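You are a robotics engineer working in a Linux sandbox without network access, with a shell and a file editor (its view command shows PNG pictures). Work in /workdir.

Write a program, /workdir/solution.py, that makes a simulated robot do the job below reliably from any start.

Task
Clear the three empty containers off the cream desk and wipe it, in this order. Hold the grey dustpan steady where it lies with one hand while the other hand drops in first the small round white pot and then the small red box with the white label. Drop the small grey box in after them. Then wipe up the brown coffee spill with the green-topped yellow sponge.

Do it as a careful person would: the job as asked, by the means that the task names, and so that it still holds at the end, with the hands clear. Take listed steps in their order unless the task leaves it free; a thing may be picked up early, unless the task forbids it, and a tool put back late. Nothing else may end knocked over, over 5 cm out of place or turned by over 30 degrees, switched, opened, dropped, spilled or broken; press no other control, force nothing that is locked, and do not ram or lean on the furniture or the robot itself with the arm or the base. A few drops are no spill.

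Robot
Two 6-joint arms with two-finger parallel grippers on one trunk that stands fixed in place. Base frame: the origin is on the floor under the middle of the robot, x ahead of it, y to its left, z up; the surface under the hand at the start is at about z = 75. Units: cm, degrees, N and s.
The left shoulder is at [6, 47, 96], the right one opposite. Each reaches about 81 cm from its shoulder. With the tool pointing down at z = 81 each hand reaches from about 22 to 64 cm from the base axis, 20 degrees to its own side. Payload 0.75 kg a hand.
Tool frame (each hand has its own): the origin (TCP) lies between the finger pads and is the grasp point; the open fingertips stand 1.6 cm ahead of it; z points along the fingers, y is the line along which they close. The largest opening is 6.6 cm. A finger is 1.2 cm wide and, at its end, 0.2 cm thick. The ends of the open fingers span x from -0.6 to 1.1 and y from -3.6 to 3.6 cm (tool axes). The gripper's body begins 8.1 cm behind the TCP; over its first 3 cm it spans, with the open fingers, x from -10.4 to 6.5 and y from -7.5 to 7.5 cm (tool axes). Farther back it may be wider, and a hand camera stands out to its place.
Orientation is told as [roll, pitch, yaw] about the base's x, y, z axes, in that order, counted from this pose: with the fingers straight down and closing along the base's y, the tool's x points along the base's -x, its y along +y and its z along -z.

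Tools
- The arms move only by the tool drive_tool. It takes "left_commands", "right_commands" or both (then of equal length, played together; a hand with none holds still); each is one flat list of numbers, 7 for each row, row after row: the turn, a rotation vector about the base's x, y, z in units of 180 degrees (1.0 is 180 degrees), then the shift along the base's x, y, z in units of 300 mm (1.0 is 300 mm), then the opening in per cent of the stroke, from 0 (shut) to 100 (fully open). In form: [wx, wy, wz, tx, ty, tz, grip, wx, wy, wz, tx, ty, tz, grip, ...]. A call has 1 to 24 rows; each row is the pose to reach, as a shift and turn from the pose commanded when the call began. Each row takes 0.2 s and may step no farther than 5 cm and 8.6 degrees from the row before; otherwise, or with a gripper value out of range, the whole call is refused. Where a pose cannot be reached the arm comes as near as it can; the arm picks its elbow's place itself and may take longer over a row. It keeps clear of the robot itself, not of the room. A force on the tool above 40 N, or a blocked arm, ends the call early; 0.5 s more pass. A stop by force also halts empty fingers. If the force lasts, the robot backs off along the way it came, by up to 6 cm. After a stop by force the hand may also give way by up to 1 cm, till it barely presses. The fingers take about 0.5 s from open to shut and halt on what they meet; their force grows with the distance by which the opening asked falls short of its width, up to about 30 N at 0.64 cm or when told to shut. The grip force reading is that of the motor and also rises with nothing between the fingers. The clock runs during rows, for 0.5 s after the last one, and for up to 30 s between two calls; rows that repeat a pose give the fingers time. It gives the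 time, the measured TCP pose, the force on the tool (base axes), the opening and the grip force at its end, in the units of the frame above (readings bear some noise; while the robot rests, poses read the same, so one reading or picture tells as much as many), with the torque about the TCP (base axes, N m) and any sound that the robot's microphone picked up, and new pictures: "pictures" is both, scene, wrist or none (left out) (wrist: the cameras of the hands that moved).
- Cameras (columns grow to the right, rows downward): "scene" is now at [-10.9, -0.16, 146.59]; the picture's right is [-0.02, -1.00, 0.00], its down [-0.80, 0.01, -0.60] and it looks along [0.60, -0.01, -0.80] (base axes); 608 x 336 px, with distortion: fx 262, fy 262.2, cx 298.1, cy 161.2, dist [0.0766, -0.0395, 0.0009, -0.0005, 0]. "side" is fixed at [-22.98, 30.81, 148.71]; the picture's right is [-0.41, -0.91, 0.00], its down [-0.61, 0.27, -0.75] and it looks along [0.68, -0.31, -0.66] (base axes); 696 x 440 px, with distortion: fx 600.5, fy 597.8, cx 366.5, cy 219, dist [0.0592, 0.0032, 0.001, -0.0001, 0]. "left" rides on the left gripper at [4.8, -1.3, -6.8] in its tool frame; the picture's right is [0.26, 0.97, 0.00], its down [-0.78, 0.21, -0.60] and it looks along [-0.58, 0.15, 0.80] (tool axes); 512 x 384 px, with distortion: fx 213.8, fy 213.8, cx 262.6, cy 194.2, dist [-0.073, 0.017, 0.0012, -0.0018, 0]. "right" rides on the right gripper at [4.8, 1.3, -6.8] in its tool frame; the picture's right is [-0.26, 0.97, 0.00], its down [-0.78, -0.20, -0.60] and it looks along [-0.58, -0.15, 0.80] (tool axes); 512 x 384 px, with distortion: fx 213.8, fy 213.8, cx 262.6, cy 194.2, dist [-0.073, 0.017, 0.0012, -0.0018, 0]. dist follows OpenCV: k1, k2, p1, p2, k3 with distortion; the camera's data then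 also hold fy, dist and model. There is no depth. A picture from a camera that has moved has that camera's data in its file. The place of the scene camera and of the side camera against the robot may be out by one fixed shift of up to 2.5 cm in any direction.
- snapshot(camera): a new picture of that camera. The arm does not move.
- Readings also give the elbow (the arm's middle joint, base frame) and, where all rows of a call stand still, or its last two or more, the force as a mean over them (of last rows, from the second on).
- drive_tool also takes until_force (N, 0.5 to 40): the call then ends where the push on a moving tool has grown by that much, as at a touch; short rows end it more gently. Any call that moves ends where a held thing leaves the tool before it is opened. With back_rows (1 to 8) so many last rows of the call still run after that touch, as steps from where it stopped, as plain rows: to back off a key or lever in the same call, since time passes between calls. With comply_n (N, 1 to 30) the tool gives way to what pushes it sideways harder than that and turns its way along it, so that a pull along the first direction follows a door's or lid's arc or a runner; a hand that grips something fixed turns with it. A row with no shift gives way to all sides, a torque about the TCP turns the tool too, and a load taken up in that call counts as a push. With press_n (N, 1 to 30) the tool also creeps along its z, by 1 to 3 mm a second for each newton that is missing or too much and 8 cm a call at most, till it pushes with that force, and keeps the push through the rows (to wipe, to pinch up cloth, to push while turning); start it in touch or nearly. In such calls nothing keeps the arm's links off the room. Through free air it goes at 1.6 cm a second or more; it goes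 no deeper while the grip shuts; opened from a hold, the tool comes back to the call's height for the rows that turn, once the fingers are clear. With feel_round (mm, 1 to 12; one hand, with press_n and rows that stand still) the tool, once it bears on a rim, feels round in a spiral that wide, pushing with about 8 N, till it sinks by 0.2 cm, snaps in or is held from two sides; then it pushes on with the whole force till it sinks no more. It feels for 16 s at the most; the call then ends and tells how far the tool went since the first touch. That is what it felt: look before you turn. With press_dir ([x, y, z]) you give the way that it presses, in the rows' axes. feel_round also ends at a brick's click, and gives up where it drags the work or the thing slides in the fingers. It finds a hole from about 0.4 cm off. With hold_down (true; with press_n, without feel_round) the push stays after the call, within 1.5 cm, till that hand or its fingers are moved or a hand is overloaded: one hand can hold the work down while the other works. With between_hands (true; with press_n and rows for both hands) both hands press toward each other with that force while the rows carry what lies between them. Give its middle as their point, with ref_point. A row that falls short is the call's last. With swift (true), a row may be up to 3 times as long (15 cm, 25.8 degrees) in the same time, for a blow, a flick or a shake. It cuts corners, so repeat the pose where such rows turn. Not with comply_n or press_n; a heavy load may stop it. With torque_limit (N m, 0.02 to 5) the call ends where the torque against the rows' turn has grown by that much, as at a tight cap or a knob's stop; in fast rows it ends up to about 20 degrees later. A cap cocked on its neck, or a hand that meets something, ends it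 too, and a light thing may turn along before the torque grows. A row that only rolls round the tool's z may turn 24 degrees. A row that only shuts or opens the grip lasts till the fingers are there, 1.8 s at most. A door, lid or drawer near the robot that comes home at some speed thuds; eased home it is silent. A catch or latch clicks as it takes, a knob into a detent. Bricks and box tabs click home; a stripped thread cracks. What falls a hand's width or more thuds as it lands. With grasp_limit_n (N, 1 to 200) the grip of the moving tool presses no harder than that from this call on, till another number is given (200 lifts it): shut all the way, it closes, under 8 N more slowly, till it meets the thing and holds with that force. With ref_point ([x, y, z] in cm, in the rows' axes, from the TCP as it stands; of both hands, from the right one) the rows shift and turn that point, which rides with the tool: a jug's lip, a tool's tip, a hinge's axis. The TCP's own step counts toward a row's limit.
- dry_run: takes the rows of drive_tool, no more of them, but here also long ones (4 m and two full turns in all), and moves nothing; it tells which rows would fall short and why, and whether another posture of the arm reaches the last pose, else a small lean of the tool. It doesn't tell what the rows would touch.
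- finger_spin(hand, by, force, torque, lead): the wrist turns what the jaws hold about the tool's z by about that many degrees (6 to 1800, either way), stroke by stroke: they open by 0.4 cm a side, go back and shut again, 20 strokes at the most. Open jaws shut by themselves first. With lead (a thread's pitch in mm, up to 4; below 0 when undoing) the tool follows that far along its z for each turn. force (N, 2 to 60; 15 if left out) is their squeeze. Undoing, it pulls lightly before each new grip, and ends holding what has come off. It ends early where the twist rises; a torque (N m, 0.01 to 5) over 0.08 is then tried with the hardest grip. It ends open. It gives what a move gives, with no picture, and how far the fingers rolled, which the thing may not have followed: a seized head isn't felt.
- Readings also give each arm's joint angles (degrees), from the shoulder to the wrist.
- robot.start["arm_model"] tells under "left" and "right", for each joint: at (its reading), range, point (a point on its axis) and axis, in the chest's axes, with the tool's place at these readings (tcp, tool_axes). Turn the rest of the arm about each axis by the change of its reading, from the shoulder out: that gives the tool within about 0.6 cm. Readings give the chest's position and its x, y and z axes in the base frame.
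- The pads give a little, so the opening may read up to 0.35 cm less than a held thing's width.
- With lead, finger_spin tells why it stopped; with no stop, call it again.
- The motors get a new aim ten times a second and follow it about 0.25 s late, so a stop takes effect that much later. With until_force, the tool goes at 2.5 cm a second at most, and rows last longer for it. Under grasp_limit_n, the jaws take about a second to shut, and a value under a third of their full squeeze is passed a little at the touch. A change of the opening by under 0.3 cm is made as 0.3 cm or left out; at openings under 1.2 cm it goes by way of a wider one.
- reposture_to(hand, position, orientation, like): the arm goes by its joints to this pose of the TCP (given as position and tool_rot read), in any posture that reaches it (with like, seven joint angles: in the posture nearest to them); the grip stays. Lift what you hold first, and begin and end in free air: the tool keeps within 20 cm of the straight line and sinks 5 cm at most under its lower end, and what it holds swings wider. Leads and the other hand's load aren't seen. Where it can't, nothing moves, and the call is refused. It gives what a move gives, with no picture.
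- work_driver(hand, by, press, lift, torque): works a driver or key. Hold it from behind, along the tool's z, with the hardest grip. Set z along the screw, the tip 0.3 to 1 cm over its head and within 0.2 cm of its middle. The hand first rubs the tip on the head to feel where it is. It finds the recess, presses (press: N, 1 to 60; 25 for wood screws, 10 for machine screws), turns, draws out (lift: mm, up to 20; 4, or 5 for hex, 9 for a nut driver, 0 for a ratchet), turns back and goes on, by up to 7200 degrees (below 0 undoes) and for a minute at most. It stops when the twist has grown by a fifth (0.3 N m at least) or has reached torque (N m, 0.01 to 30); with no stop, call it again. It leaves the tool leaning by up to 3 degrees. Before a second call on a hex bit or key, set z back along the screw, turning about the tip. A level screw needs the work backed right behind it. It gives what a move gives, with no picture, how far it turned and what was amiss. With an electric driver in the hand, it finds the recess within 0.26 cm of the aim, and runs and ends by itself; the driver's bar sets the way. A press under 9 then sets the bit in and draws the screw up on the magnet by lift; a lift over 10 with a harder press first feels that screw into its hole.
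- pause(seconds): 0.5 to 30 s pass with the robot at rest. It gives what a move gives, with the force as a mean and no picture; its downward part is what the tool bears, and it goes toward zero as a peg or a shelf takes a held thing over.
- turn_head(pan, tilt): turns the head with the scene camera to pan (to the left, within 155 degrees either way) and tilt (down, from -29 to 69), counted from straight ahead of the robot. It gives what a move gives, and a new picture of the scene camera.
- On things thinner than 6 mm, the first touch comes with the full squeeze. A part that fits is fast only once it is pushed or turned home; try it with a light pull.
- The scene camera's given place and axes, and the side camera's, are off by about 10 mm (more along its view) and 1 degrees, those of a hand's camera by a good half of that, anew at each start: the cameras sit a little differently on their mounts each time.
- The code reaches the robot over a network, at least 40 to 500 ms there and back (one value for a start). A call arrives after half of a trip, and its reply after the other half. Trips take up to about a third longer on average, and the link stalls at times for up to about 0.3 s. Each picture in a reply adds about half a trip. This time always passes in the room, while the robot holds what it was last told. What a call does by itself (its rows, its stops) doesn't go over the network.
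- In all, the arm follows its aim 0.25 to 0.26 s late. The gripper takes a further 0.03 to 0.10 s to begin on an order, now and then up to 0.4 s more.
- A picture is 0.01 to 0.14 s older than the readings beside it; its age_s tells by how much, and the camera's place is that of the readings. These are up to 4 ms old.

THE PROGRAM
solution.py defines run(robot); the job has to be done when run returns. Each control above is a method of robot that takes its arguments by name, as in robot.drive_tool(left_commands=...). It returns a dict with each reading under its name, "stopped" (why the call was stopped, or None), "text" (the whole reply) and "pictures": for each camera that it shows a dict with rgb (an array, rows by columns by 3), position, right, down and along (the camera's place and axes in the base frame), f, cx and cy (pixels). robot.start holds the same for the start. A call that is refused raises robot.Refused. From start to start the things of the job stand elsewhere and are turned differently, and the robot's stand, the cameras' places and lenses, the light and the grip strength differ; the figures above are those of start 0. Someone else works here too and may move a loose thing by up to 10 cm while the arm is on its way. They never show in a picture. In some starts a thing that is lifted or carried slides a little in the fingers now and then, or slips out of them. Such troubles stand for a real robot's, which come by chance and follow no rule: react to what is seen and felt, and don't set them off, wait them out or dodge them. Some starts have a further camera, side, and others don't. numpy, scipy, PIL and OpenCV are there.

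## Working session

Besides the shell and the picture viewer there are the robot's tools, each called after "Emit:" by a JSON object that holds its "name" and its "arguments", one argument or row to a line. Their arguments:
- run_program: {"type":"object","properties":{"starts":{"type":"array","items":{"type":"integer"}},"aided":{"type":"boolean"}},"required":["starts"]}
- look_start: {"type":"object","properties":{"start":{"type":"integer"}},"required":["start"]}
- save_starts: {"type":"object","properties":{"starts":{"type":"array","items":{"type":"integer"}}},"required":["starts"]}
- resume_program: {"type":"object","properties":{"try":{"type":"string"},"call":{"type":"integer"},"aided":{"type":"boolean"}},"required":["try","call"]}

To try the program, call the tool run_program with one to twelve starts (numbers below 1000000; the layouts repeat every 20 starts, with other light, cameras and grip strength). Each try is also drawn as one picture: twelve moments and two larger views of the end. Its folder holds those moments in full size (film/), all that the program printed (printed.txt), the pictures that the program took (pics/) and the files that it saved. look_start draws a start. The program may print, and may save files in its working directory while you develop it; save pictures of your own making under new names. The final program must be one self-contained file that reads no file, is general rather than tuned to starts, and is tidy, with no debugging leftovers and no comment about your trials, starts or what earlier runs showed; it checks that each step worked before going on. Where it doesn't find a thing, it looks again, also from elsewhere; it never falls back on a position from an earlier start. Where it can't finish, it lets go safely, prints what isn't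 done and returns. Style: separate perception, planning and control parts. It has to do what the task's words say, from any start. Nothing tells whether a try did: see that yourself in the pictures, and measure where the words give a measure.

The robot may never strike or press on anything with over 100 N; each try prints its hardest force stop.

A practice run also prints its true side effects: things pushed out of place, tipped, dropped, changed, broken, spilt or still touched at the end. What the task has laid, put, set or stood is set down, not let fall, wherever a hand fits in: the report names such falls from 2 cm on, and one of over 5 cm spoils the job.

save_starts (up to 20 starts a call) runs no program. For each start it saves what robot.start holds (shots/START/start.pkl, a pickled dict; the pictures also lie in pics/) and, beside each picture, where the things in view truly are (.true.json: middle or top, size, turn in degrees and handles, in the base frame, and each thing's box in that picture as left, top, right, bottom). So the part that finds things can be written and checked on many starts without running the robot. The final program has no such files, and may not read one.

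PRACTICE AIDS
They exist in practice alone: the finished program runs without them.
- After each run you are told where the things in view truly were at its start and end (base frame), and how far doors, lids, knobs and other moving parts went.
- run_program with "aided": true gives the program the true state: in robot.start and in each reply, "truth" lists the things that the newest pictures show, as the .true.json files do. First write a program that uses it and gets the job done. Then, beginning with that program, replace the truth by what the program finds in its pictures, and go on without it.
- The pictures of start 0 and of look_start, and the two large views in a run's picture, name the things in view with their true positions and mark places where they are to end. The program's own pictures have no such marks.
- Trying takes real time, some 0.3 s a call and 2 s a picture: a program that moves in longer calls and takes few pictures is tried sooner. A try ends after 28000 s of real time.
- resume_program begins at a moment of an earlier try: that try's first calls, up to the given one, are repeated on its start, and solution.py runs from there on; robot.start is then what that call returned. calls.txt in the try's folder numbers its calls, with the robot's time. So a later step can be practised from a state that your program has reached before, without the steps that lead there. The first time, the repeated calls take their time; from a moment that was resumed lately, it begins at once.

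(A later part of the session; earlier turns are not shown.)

View /workdir/view/a.png

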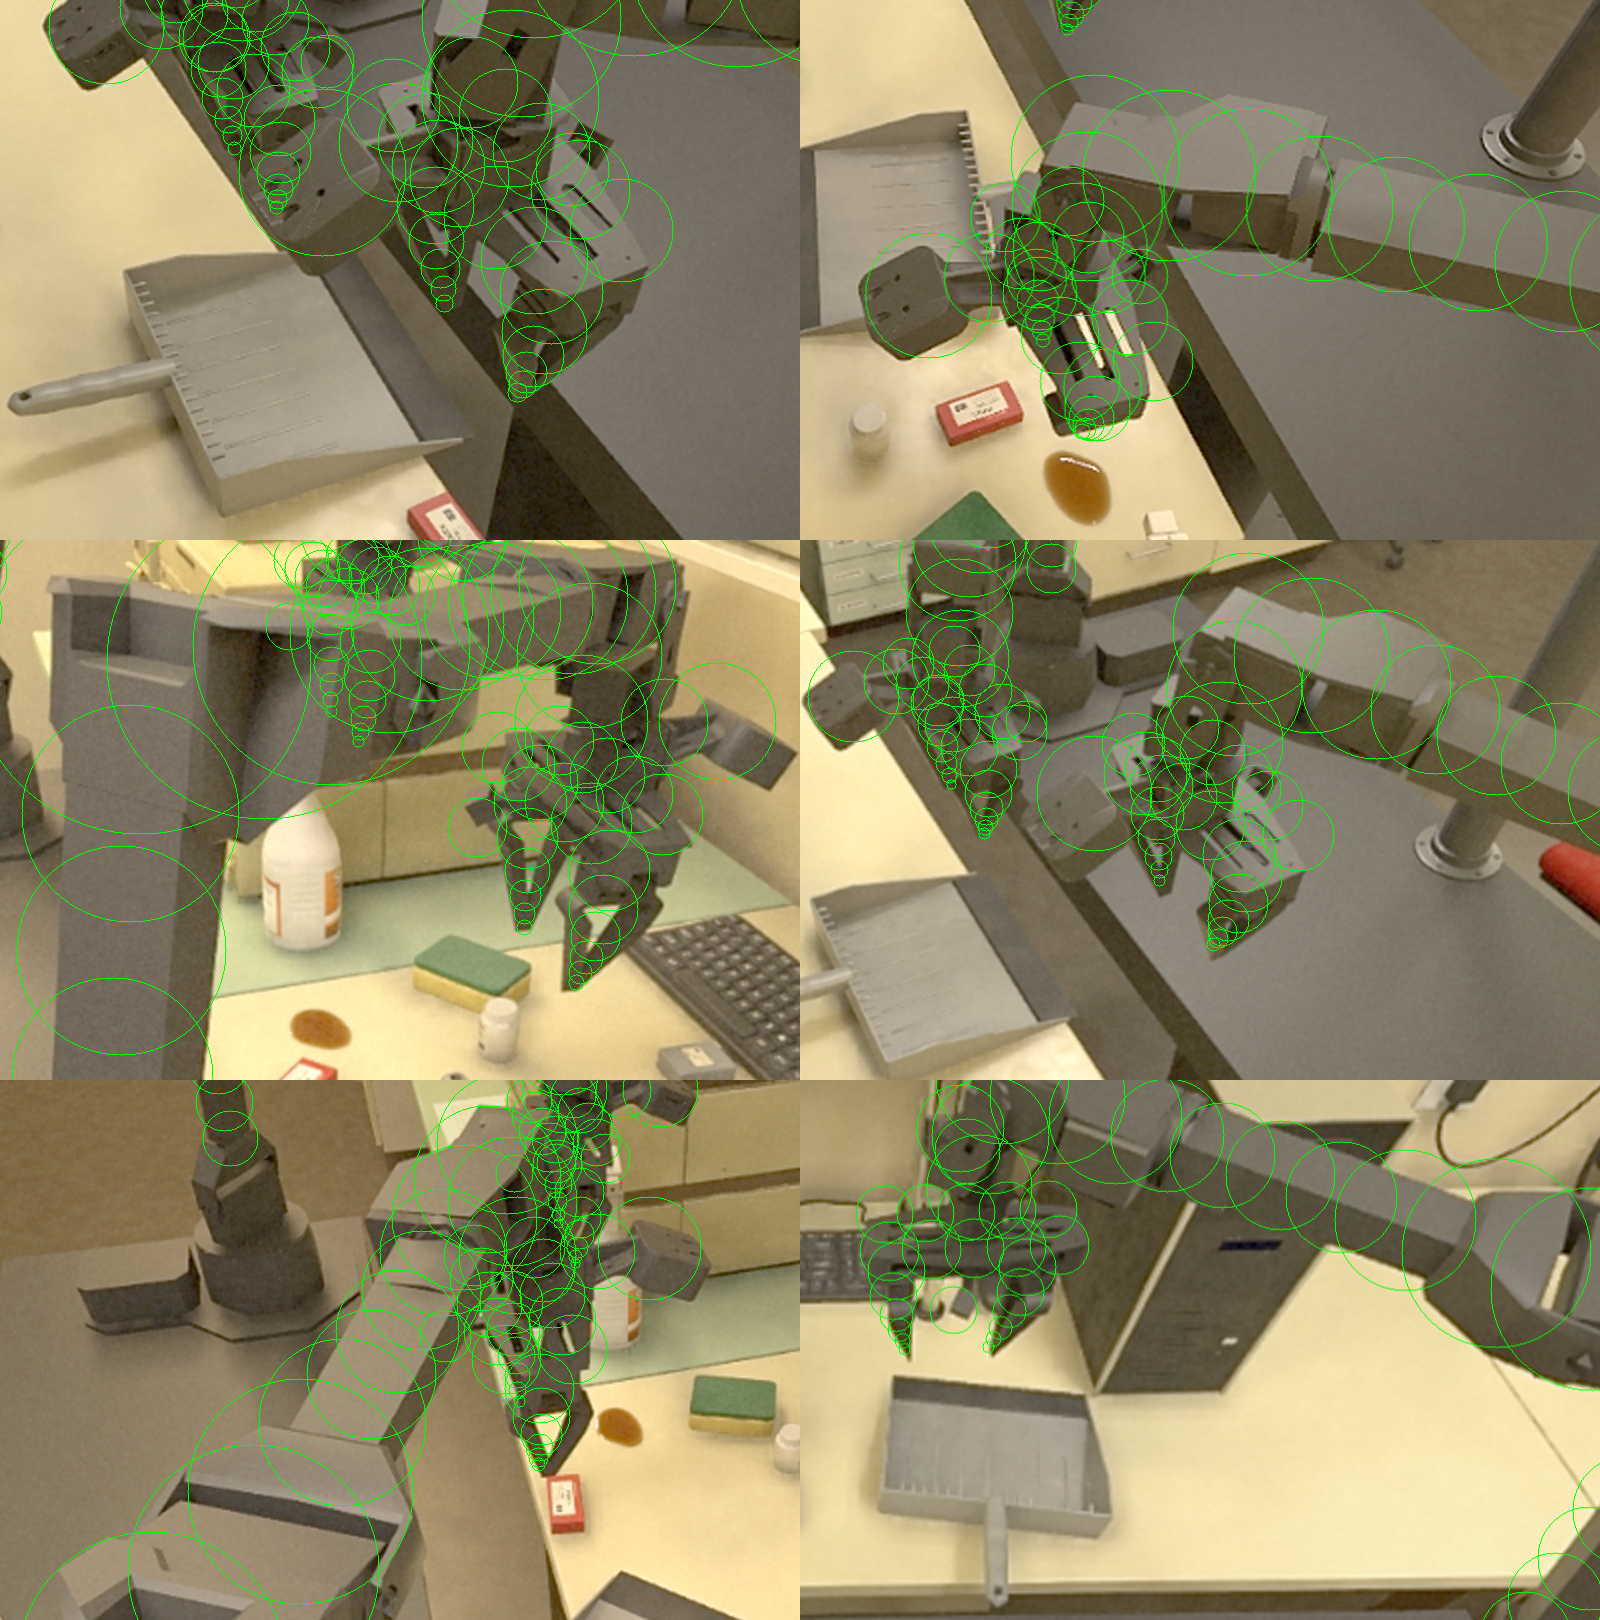

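```bash
cd /workdir && ls -la . src dev runs view | head -120 && cat src/0_head.py
```

```text
.:
total 44
drwxr-xr-x  9 agent agent 4096 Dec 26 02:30 .
drwxr-xr-x 22 root  root  4096 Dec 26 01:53 ..
drwxr-xr-x  2 agent agent 4096 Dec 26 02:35 dev
drwxr-xr-x  2 agent agent 4096 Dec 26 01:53 pics
drwxr-xr-x  3 agent agent 4096 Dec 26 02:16 runs
drwxr-xr-x 21 agent agent 4096 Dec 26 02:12 shots
-rw-r--r--  1 agent agent 3481 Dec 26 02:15 solution.py
drwxr-xr-x  2 agent agent 4096 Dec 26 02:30 src
drwxr-xr-x  3 agent agent 4096 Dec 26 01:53 start0
-rw-r--r--  1 agent agent  958 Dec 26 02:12 summ.py
drwxr-xr-x  2 agent agent 4096 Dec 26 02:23 view

dev:
total 48
drwxr-xr-x 2 agent agent 4096 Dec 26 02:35 .
drwxr-xr-x 9 agent agent 4096 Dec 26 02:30 ..
-rw-r--r-- 1 agent agent 4014 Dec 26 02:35 armmodel.py
-rw-r--r-- 1 agent agent 1722 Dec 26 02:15 exp_base.py
-rw-r--r-- 1 agent agent  637 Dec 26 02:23 feat.py
-rw-r--r-- 1 agent agent 1943 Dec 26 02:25 fing.py
-rw-r--r-- 1 agent agent 2133 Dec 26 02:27 fingfit.py
-rw-r--r-- 1 agent agent 1069 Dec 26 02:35 t_arm.py
-rw-r--r-- 1 agent agent  986 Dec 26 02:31 t_dbg.py
-rw-r--r-- 1 agent agent 1755 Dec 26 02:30 t_scene.py
-rw-r--r-- 1 agent agent 2738 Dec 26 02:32 truecam.py
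-rw-r--r-- 1 agent agent 2919 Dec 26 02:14 util.py

runs:
total 12
drwxr-xr-x 3 agent agent 4096 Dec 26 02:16 .
drwxr-xr-x 9 agent agent 4096 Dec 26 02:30 ..
drwxr-xr-x 4 agent agent 4096 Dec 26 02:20 002_start0

src:
total 32
drwxr-xr-x 2 agent agent  4096 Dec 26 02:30 .
drwxr-xr-x 9 agent agent  4096 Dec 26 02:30 ..
-rw-r--r-- 1 agent agent  2823 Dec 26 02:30 0_head.py
-rw-r--r-- 1 agent agent 19115 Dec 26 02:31 1_percept.py

view:
total 22260
drwxr-xr-x 2 agent agent    4096 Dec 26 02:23 .
drwxr-xr-x 9 agent agent    4096 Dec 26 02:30 ..
-rw-r--r-- 1 agent agent 3378450 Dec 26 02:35 a.png
-rw-r--r-- 1 agent agent 1328217 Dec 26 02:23 b.png
-rw-r--r-- 1 agent agent 1077269 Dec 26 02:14 o.png
-rw-r--r-- 1 agent agent  967419 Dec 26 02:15 o2.png
-rw-r--r-- 1 agent agent 3372874 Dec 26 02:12 scene0.png
-rw-r--r-- 1 agent agent 3595381 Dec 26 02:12 scene1.png
-rw-r--r-- 1 agent agent 3527517 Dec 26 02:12 scene2.png
-rw-r--r-- 1 agent agent  605579 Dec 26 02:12 scene3.png
-rw-r--r-- 1 agent agent 2704829 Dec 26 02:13 side0.png
-rw-r--r-- 1 agent agent 2203736 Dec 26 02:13 wr0.png
"""Clear three containers into a dustpan that the other hand holds, then wipe up a spill.

Parts: geometry, perception, planning, control, and the job itself.
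Units are cm and degrees, in the robot's base frame unless a name says otherwise.
"""
import itertools
from dataclasses import dataclass, field, replace

import cv2
import numpy as np
from scipy.ndimage import map_coordinates
from scipy.optimize import least_squares
from scipy.spatial.transform import Rotation

# ======================================================================================
# Geometry
# ======================================================================================

DESK_Z = 75.0
UP = np.array([0.0, 0.0, 1.0])
FINGERS_DOWN = np.diag([-1.0, 1.0, -1.0])
FULL_OPENING = 6.6
TIP_AHEAD = 1.6                         # fingertips ahead of the TCP


def turn(axis, degrees):
    """Rotation matrix (or a stack of them) about the x, y or z axis."""
    return Rotation.from_euler(axis, degrees, degrees=True).as_matrix()


def turn_by(vector):
    """Rotation matrix of a rotation vector in radians."""
    return cv2.Rodrigues(np.asarray(vector, float))[0]


def turn_between(start, end):
    """Rotation vector in radians that takes one orientation to another."""
    return Rotation.from_matrix(end @ start.T).as_rotvec()


def wrap(degrees, period=360.0):
    return (degrees + period / 2) % period - period / 2


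def unit(vector):
    return vector / np.linalg.norm(vector)


def heading(vector):
    return np.degrees(np.arctan2(vector[1], vector[0]))


def tool_axes(yaw, tilt=0.0, lean=0.0):
    """Fingers down, tipped towards the heading `yaw` by `tilt` and to its left by `lean`."""
    return turn("ZYX", [yaw, -tilt, lean]) @ FINGERS_DOWN


@dataclass(frozen=True)
class Pose:
    """A frame: its origin and its axes as the columns of a matrix."""
    p: np.ndarray
    R: np.ndarray

    @staticmethod
    def flat(x, y, yaw, z=DESK_Z):
        return Pose(np.array([x, y, z], float), turn_by([0.0, 0.0, np.radians(yaw)]))

    @staticmethod
    def small(vector):
        """A correction: a shift (3 numbers) and a rotation vector (3 numbers)."""
        return Pose(np.asarray(vector[:3], float), turn_by(vector[3:]))

    def __matmul__(self, other):
        return Pose(self.p + self.R @ other.p, self.R @ other.R)

    def inverse(self):
        return Pose(-self.R.T @ self.p, self.R.T)

    def outward(self, points):
        """Points of this frame in the base frame."""
        return np.asarray(points) @ self.R.T + self.p

    def inward(self, points):
        """Points of the base frame in this frame."""
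        return (np.asarray(points) - self.p) @ self.R

    def shifted(self, shift):
        return Pose(self.p + shift, self.R)

    @property
    def yaw(self):
        return heading(self.R[:, 0])
```

```bash
cd /workdir && cat src/1_percept.py
```

```text
# ======================================================================================
# Perception
# ======================================================================================

def ramp(value, low, high):
    """0 at `low`, 1 at `high`, and level beyond them."""
    return np.clip((value - low) / (high - low), 0.0, 1.0)


def sample(image, pixels):
    return map_coordinates(image, [pixels[..., 1], pixels[..., 0]], order=1, mode="nearest")


class View:
    """A picture, its camera, and its colours measured against the cream desk top."""

    def __init__(self, picture):
        axes = np.array([picture["right"], picture["down"], picture["along"]], float).T
        self.told = Pose(np.array(picture["position"], float), Rotation.from_matrix(axes).as_matrix())
        self.camera = self.told
        self.focal = np.array([picture["f"], picture.get("fy", picture["f"])])
        self.centre = np.array([picture["cx"], picture["cy"]])
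        self.lens = np.array(picture.get("dist", np.zeros(5)), float)
        rgb = cv2.GaussianBlur(picture["rgb"].astype(np.float32), (0, 0), 0.7)
        self.size = np.array(rgb.shape[1::-1])
        desk = self._desk_colour(rgb)
        self.relative = rgb / desk
        logs = np.log((rgb + 6) / (desk + 6))
        self.light = logs[..., :2].mean(axis=2)
        self.redness = logs[..., 0] - logs[..., 1]
        self.blueness = logs[..., 2] - logs[..., 1]
        self.hidden = np.zeros(self.light.shape, np.float32)

    @staticmethod
    def _desk_colour(rgb):
        pixels = rgb[::3, ::3].reshape(-1, 3)
        red, green, blue = np.log(pixels + 4).T
        bright = pixels[:, 1] > 0.65 * np.percentile(pixels[:, 1], 97)
        cream = bright & (red - green > -0.02) & (blue - green < -0.3)
        return np.median(pixels[cream if cream.sum() > 50 else bright], axis=0)

    def project(self, points, camera=None):
        local = (camera or self.camera).inward(points)
        depth = np.maximum(local[..., 2], 0.5)
        x, y = local[..., 0] / depth, local[..., 1] / depth
        k1, k2, p1, p2, k3 = self.lens
        r2 = np.minimum(x * x + y * y, 2.2)
        radial = 1 + r2 * (k1 + r2 * (k2 + r2 * k3))
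        bent = np.stack([x * radial + 2 * p1 * x * y + p2 * (r2 + 2 * x * x),
                         y * radial + 2 * p2 * x * y + p1 * (r2 + 2 * y * y)], axis=-1)
        return bent * self.focal + self.centre

    def on_plane(self, pixels, z):
        """Where the rays through these pixels meet the level plane at height z."""
        ideal = (np.asarray(pixels, float).reshape(-1, 1, 2) - self.centre) / self.focal
        flat = cv2.undistortPoints(ideal, np.eye(3), self.lens)[:, 0]
        rays = np.c_[flat, np.ones(len(flat))] @ self.camera.R.T
        return self.camera.p + rays * ((z - self.camera.p[2]) / np.minimum(rays[:, 2:], -0.05))

    def scale_at(self, point):
        """Pixels per cm at a point."""
        return self.focal[0] / max(self.camera.inward(point)[2], 3.0)

    def shows(self, pixels, border=2):
        inside = ((pixels >= border) & (pixels < self.size - 1 - border)).all(axis=-1)
        return inside & (sample(self.hidden, pixels) < 0.3)

    def hide(self, points, margin=1):
        """Leave the convex hull of these points out of all later searches."""
        hull = cv2.convexHull(np.clip(self.project(points), -2000, 2000).round().astype(np.int32))
        cv2.fillConvexPoly(self.hidden, hull, 1.0)
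        cv2.polylines(self.hidden, [hull], True, 1.0, max(1, 2 * int(margin)))


class TopView:
    """A view redrawn as seen from above on a level plane; rows run along x, columns along y."""

    def __init__(self, view, low, high, z, cell):
        self.low, self.cell = np.asarray(low, float), cell
        xs, ys = np.meshgrid(*(np.arange(a, b, cell) for a, b in zip(low, high)), indexing="ij")
        self.points = np.stack([xs, ys, np.full_like(xs, z)], axis=-1)
        self.pixels = view.project(self.points).astype(np.float32)
        self.seen = view.shows(self.pixels) & (view.camera.inward(self.points)[..., 2] > 2)

    def of(self, image):
        return cv2.remap(np.asarray(image, np.float32), self.pixels, None, cv2.INTER_LINEAR) * self.seen

    def blur(self, image, cm):
        return cv2.GaussianBlur(np.asarray(image, np.float32), (0, 0), cm / self.cell)

    def peaks(self, image, count, least):
        tops = (image >= cv2.dilate(image, np.ones((7, 7), np.uint8))) & (image > least)
        return np.argwhere(tops)[np.argsort(-image[tops])[:count]]


# ---- What the things look like ---------------------------------------------------------

def like_desk(light, red, blue):
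    return ramp(light, -0.95, -0.7) * ramp(abs(red - 0.02), 0.24, 0.16) * ramp(abs(blue), 0.35, 0.2)


def like_red(light, red, blue):
    return ramp(red, 0.2, 0.55) * ramp(blue, -0.45, -0.2)


def like_green(light, red, blue):
    return ramp(red, -0.15, -0.35) * ramp(light, -0.6, -0.9)


def like_grey(light, red, blue):
    return (ramp(blue, 0.03, 0.13) * ramp(light, -0.3, -0.5) * ramp(light, -1.6, -1.3)
            * ramp(abs(red), 0.3, 0.2))


def like_white(light, red, blue):
    return ramp(blue, 0.03, 0.13) * ramp(light, -0.8, -0.55) * ramp(abs(red), 0.28, 0.18)


def like_coffee(light, red, blue):
    return ramp(blue, -0.2, -0.5) * ramp(red, 0.1, 0.3)


def block(length, width, top, bottom=0.0, rounding=0.0):
    """Corners of an upright block, its vertical edges rounded if asked."""
    corners = []
    for quarter, (sx, sy) in enumerate([(1, 1), (-1, 1), (-1, -1), (1, -1)]):
        for angle in np.radians(90 * quarter + (np.linspace(0, 90, 4) if rounding else np.zeros(1))):
            x = sx * (length / 2 - rounding) + rounding * np.cos(angle)
            y = sy * (width / 2 - rounding) + rounding * np.sin(angle)
            corners += [[x, y, bottom], [x, y, top]]
    return np.array(corners)


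def rings(*profile):
    """Points on circles round the z axis, each given as (radius, height)."""
    angles = np.linspace(0, 2 * np.pi, 20, endpoint=False)
    return np.vstack([np.c_[r * np.cos(angles), r * np.sin(angles), np.full(20, z)] for r, z in profile])


def both_sides(*points):
    return np.array([[x, side * y, z] for x, y, z in points for side in (1, -1)], float)


@dataclass(frozen=True, eq=False)
class Shape:
    """One way a thing can rest on a level surface, in a frame with its origin on that surface."""
    size: tuple                         # length, width, height
    parts: tuple                        # convex pieces whose outline is fitted
    likeness: object                    # colour measures -> 0..1
    contrast: tuple                     # weights of red, green, blue that fall across the outline
    period: float = 180.0               # turn after which it looks the same; 0 if round
    colour_fill: float = 0.8            # share of the outline's inside that has that colour


def box_shapes(size, likeness, contrast, fill):
    """A box lying flat, then standing on each of its edges."""
    a, b, c = size
    return tuple(Shape(s, (block(*s),), likeness, contrast, colour_fill=fill)
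                 for s in ((a, b, c), (a, c, b), (b, c, a)))


POT_OUTLINE = rings((1.6, 0.1), (1.7, 0.4), (1.7, 3.6), (1.35, 5.0))
POT_ON_SIDE = (POT_OUTLINE - [0, 0, 2.5])[:, ::-1] + [0, 0, 1.7]
WHITE_EDGE, GREY_EDGE = (-0.4, -0.4, 1.0), (-0.5, -0.5, 0.6)

PAN_BACK, PAN_LIP, PAN_FLOOR_END, PAN_HALF_WIDTH = -4.3, 17.15, 12.9, 12.25
PAN_WALL_HEIGHT, PAN_WALL_KINK, PAN_FLOOR = 4.7, 1.0, 0.3
PAN_BODY = both_sides((PAN_BACK, PAN_HALF_WIDTH, 0), (PAN_BACK, PAN_HALF_WIDTH, PAN_WALL_HEIGHT),
                      (PAN_WALL_KINK, PAN_HALF_WIDTH, PAN_WALL_HEIGHT), (PAN_LIP, PAN_HALF_WIDTH, 0.1))
PAN_HANDLE = both_sides((-4.3, 1.1, 4.0), (-4.3, 0.6, 4.9), (-4.3, 0.6, 3.1), (-16.3, 1.05, 5.45),
                        (-16.3, 0.6, 6.3), (-16.3, 0.6, 4.6), (-17.15, 0.4, 5.5))


def handle_height(x):
    """Height of the middle of the dustpan's handle at this place along it."""
    return 4.0 - 0.12 * (x - PAN_BACK)


POT, RED_BOX, GREY_BOX, SPONGE, PAN = "white pot", "red box", "grey box", "sponge", "dustpan"
CONTAINERS = (POT, RED_BOX, GREY_BOX)
SHAPES = {
    POT: (Shape((3.4, 3.4, 5.0), (POT_OUTLINE,), like_white, WHITE_EDGE, 0.0, 0.6),
          Shape((5.0, 3.4, 3.4), (POT_ON_SIDE,), like_white, WHITE_EDGE, 360.0, 0.6)),
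    RED_BOX: box_shapes((7.0, 3.5, 1.8), like_red, (1.0, -1.0, -0.2), 0.5),
    GREY_BOX: box_shapes((5.0, 4.0, 2.0), like_grey, GREY_EDGE, 0.7),
    SPONGE: (Shape((9.0, 6.0, 3.2), (block(9.0, 6.0, 3.2, 2.5, 0.8),), like_green, (-1.0, 0.3, 0.0)),),
    PAN: (Shape((34.3, 24.5, 6.4), (PAN_BODY, PAN_HANDLE), like_grey, GREY_EDGE, 360.0),),
}


@dataclass
class Sighting:
    """A thing found in one view, with the edge points that place it."""
    name: str
    shape: Shape
    pose: Pose
    view: View
    score: float = 0.0
    coverage: float = 0.0
    edges: tuple = field(default=(), repr=False)    # model points, normals, pixels, weights

    @property
    def middle(self):
        return self.pose.p + UP * self.shape.size[2] / 2

    @property
    def corners(self):
        return self.pose.outward(np.vstack(self.shape.parts))


# ---- Fitting outlines ------------------------------------------------------------------

def outline(view, shape, pose, count=90):
    """Points along a shape's outline in a view: in the shape's frame, as pixels, and their normals."""
    flat = [view.project(pose.outward(part)).astype(np.float32) for part in shape.parts]
    hulls = [cv2.convexHull(f, returnPoints=False)[:, 0] for f in flat]
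    step = sum(cv2.arcLength(f[h], True) for f, h in zip(flat, hulls)) / count
    points, normals = [], []
    for index, (part, pixels, hull) in enumerate(zip(shape.parts, flat, hulls)):
        sides = pixels[np.roll(hull, -1)] - pixels[hull]
        lengths = np.linalg.norm(sides, axis=1) + 1e-6
        ends = np.cumsum(lengths)
        along = np.arange(step / 2, ends[-1], max(step, 1e-3))
        side = np.searchsorted(ends, along).clip(max=len(hull) - 1)
        share = (1 - (ends[side] - along) / lengths[side])[:, None]
        spots = part[hull][side] * (1 - share) + part[np.roll(hull, -1)][side] * share
        keep = np.ones(len(spots), bool)
        for other in range(len(flat)):
            if other != index:
                border = flat[other][hulls[other]]
                keep &= [cv2.pointPolygonTest(border, tuple(p), True) < -1
                         for p in view.project(pose.outward(spots))]
        points.append(spots[keep])
        normals.append((sides[side][:, ::-1] * [1, -1] / lengths[side, None])[keep])
    points = np.vstack(points)
    return points, view.project(pose.outward(points)), np.vstack(normals)


def edge_offsets(image, pixels, normals, reach):
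    """For each pixel: how far along its normal the image falls most steeply, and how steeply."""
    offsets = np.linspace(-reach - 1, reach + 1, int(4 * reach) + 5)
    profile = sample(image, pixels[:, None] + offsets[:, None] * normals[:, None])
    fall = -np.gradient(profile, offsets, axis=1)
    best = (fall * np.exp(-0.5 * (offsets / reach) ** 2))[:, 1:-1].argmax(axis=1) + 1
    rows = np.arange(len(pixels))
    before, peak, after = (fall[rows, best + k] for k in (-1, 0, 1))
    nudge = np.clip(0.5 * (before - after) / np.minimum(before - 2 * peak + after, -1e-6), -1, 1)
    return offsets[best] + nudge * (offsets[1] - offsets[0]), np.maximum(peak, 0.0)


def moved(pose, change):
    """A resting pose after a shift (3 numbers) and a turn about the vertical (radians)."""
    return Pose(pose.p + change[:3], turn_by([0.0, 0.0, change[3]]) @ pose.R)


def fit_outline(view, shape, pose, reaches, height_doubt=0.01):
    """Pull a shape's outline onto the picture's edges, searching less far (cm) in each round."""
    image = view.relative @ np.array(shape.contrast, np.float32)
    level, edges = pose.p[2], ()
    for reach_cm in reaches:
        scale = view.scale_at(pose.p)
        reach = max(reach_cm * scale, 1.5)
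        points, pixels, normals = outline(view, shape, pose)
        offsets, steepness = edge_offsets(image, pixels, normals, reach)
        found = pixels + offsets[:, None] * normals
        usable = view.shows(pixels) & view.shows(found + 2 * normals) & view.shows(found - 2 * normals)
        if usable.sum() < 12:
            return pose, ()
        weights = usable * ramp(steepness / (np.percentile(steepness[usable], 70) + 1e-6), 0.1, 0.6)
        slopes = np.stack([((view.project(moved(pose, 0.01 * e).outward(points)) - pixels) * normals).sum(1)
                           for e in np.eye(4)], axis=1) / 0.01
        prior = np.diag([0.1, 0.1, (4 / height_doubt) ** 2, 1.0 if shape.period else 1e9])
        change = np.zeros(4)
        for _ in range(4):
            trust = weights / (1 + ((offsets - slopes @ change) / max(0.4 * reach, 0.8)) ** 2)
            normal = slopes.T @ (slopes * trust[:, None]) + prior
            change = np.linalg.solve(normal, slopes.T @ (trust * offsets) + prior[2] * (level - pose.p[2]))
        pose = moved(pose, np.clip(change, [-2, -2, -1, -0.3], [2, 2, 1, 0.3]))
        edges = (points, normals, found, trust)
    return pose, edges


def judge(view, shape, pose):
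    """How well the colours bear a pose out (0..1), and the share of its outline that is in view."""
    _, pixels, normals = outline(view, shape, pose)
    gap = max(0.25 * view.scale_at(pose.p), 2.0)
    visible = view.shows(pixels + gap * normals) & view.shows(pixels - gap * normals)
    if visible.sum() < 12:
        return 0.0, 0.0
    pixels, normals = pixels[visible], normals[visible]
    middle = view.project(pose.outward(shape.parts[0].mean(axis=0)))

    def measures(spots):
        return [sample(image, spots) for image in (view.light, view.redness, view.blueness)]

    around = measures(pixels + (gap + 2) * 1.5 * normals)
    desk = like_desk(*around) > 0.5
    tint = np.median(around[2][desk]) if desk.sum() > 8 else 0.0

    def likeness(spots):
        light, red, blue = measures(spots)
        return shape.likeness(light, red, blue - tint)

    inner = np.vstack([middle + share * (pixels - middle) for share in (0.3, 0.55, 0.8)])
    fill = min(1.0, likeness(inner[view.shows(inner)]).mean() / shape.colour_fill)
    rim = np.clip(likeness(pixels - gap * normals) - likeness(pixels + gap * normals), 0, 1).mean()
    return float(np.sqrt(fill * rim)), float(visible.mean())


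def sight(view, name, shape, pose, reaches, height_doubt=0.01):
    pose, edges = fit_outline(view, shape, pose, reaches, height_doubt)
    score, coverage = judge(view, shape, pose) if edges else (0.0, 0.0)
    return Sighting(name, shape, pose, view, score, coverage, edges)


def likeness_from_above(view, top, likeness):
    """A colour's map from above, with the desk's own slow change of tint taken out."""
    light, red, blue = (top.of(image) for image in (view.light, view.redness, view.blueness))
    desk = like_desk(light, red, blue) * top.seen
    tint = top.blur(blue * desk, 4.0) / (top.blur(desk, 4.0) + 0.02)
    return likeness(light, red, blue - tint) * top.seen


def footprint_guesses(view, shape, low, high, level, count=5):
    """Poses where the shape's colour, seen from above, best fills its footprint and no more."""
    length, width, height = shape.size
    top = TopView(view, np.subtract(low, 7), np.add(high, 7), level + 0.75 * height, 0.3)
    colour = likeness_from_above(view, top, shape.likeness).astype(np.float32)
    grid = np.stack(np.meshgrid(*[np.arange(-22, 23) * top.cell] * 2, indexing="ij"), axis=-1)
    yaws = np.arange(0, 180, 15) if shape.period else np.zeros(1)
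    matches = []
    for yaw in yaws:
        x, y = np.moveaxis(grid @ turn("z", yaw)[:2, :2], -1, 0)
        beyond = np.maximum(abs(x) - length / 2, abs(y) - width / 2) if shape.period else np.hypot(x, y) - width / 2
        inside, around = beyond < 0, (beyond > 0.3) & (beyond < 1.5)
        kernel = inside / inside.sum() / shape.colour_fill - 0.9 * around / around.sum()
        matches.append(cv2.filter2D(colour, -1, kernel.astype(np.float32)))
    spots = top.points[..., :2]
    best = np.max(matches, axis=0) * ((spots > np.subtract(low, 1)) & (spots < np.add(high, 1))).all(axis=-1)
    for row, column in top.peaks(best, count, 0.15):
        yaw = yaws[np.argmax([m[row, column] for m in matches])]
        for extra in (0, 90, 180, 270)[:max(1, int(shape.period) // 90)]:
            yield Pose.flat(*top.points[row, column, :2], yaw + extra, level)


def find_small(view, name, shapes, low, high, level=DESK_Z, height_doubt=0.01):
    """The best sighting of a small thing within a rectangle of the desk, or None."""
    best = None
    for shape in shapes:
        handicap = 1.0 if shape is SHAPES[name][0] else 0.93
        for guess in footprint_guesses(view, shape, low, high, level):
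            pose, _ = fit_outline(view, shape, guess, (1.0, 0.8, 0.6))
            found = sight(view, name, shape, pose, (0.5, 0.4, 0.25, 0.15), height_doubt)
            found.score *= handicap * ramp(found.coverage, 0.2, 0.6)
            within = (found.pose.p[:2] > low).all() and (found.pose.p[:2] < high).all()
            if within and (best is None or found.score > best.score):
                best = found
    return best if best and best.score > 0.45 else None


def find_pan(view, low, high):
    """The dustpan: a grey floor with a dark lip on one side and a handle on the other."""
    cell, half = 0.6, 40
    top = TopView(view, np.subtract(low, half * cell), np.add(high, half * cell), DESK_Z + 2, cell)
    light, red, blue = (top.of(image) for image in (view.light, view.redness, view.blueness))
    maps = [m * top.seen for m in (like_grey(light, red, blue) * ramp(light, -1.35, -1.1),
                                   ramp(light, -1.0, -1.3), like_desk(light, red, blue))]
    grid = np.stack(np.meshgrid(*[np.arange(-half, half + 1) * cell] * 2, indexing="ij"), axis=-1)
    guesses = []
    for yaw in range(0, 360, 8):
        x, y = np.moveaxis(grid @ turn("z", yaw)[:2, :2], -1, 0)
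        wide = abs(y) < PAN_HALF_WIDTH
        floor = wide & (x > PAN_BACK) & (x < PAN_FLOOR_END)
        lip = wide & (x > PAN_FLOOR_END) & (x < PAN_LIP)
        handle = (abs(y) < 1.5) & (x < PAN_BACK) & (x > -PAN_LIP)
        rim = (abs(y) < PAN_HALF_WIDTH + 4) & (x > PAN_BACK - 4) & (x < PAN_LIP + 4) & ~(floor | lip | handle)
        kernels = (floor / floor.sum() + 0.2 * handle / handle.sum() - 0.5 * rim / rim.sum(),
                   0.5 * lip / lip.sum(), 0.5 * rim / rim.sum() - floor / floor.sum())
        match = sum(cv2.matchTemplate(m.astype(np.float32), k.astype(np.float32), cv2.TM_CCORR)
                    for m, k in zip(maps, kernels))
        row, column = np.unravel_index(match.argmax(), match.shape)
        guesses.append((match.max(), *top.points[row + half, column + half, :2], yaw))
    match, x, y, yaw = max(guesses)
    if match < 0.7:
        return None
    found = sight(view, PAN, SHAPES[PAN][0], Pose.flat(x, y, yaw), (2.5, 2.0, 1.2, 0.8, 0.5, 0.3))
    found.match = match
    return found
```

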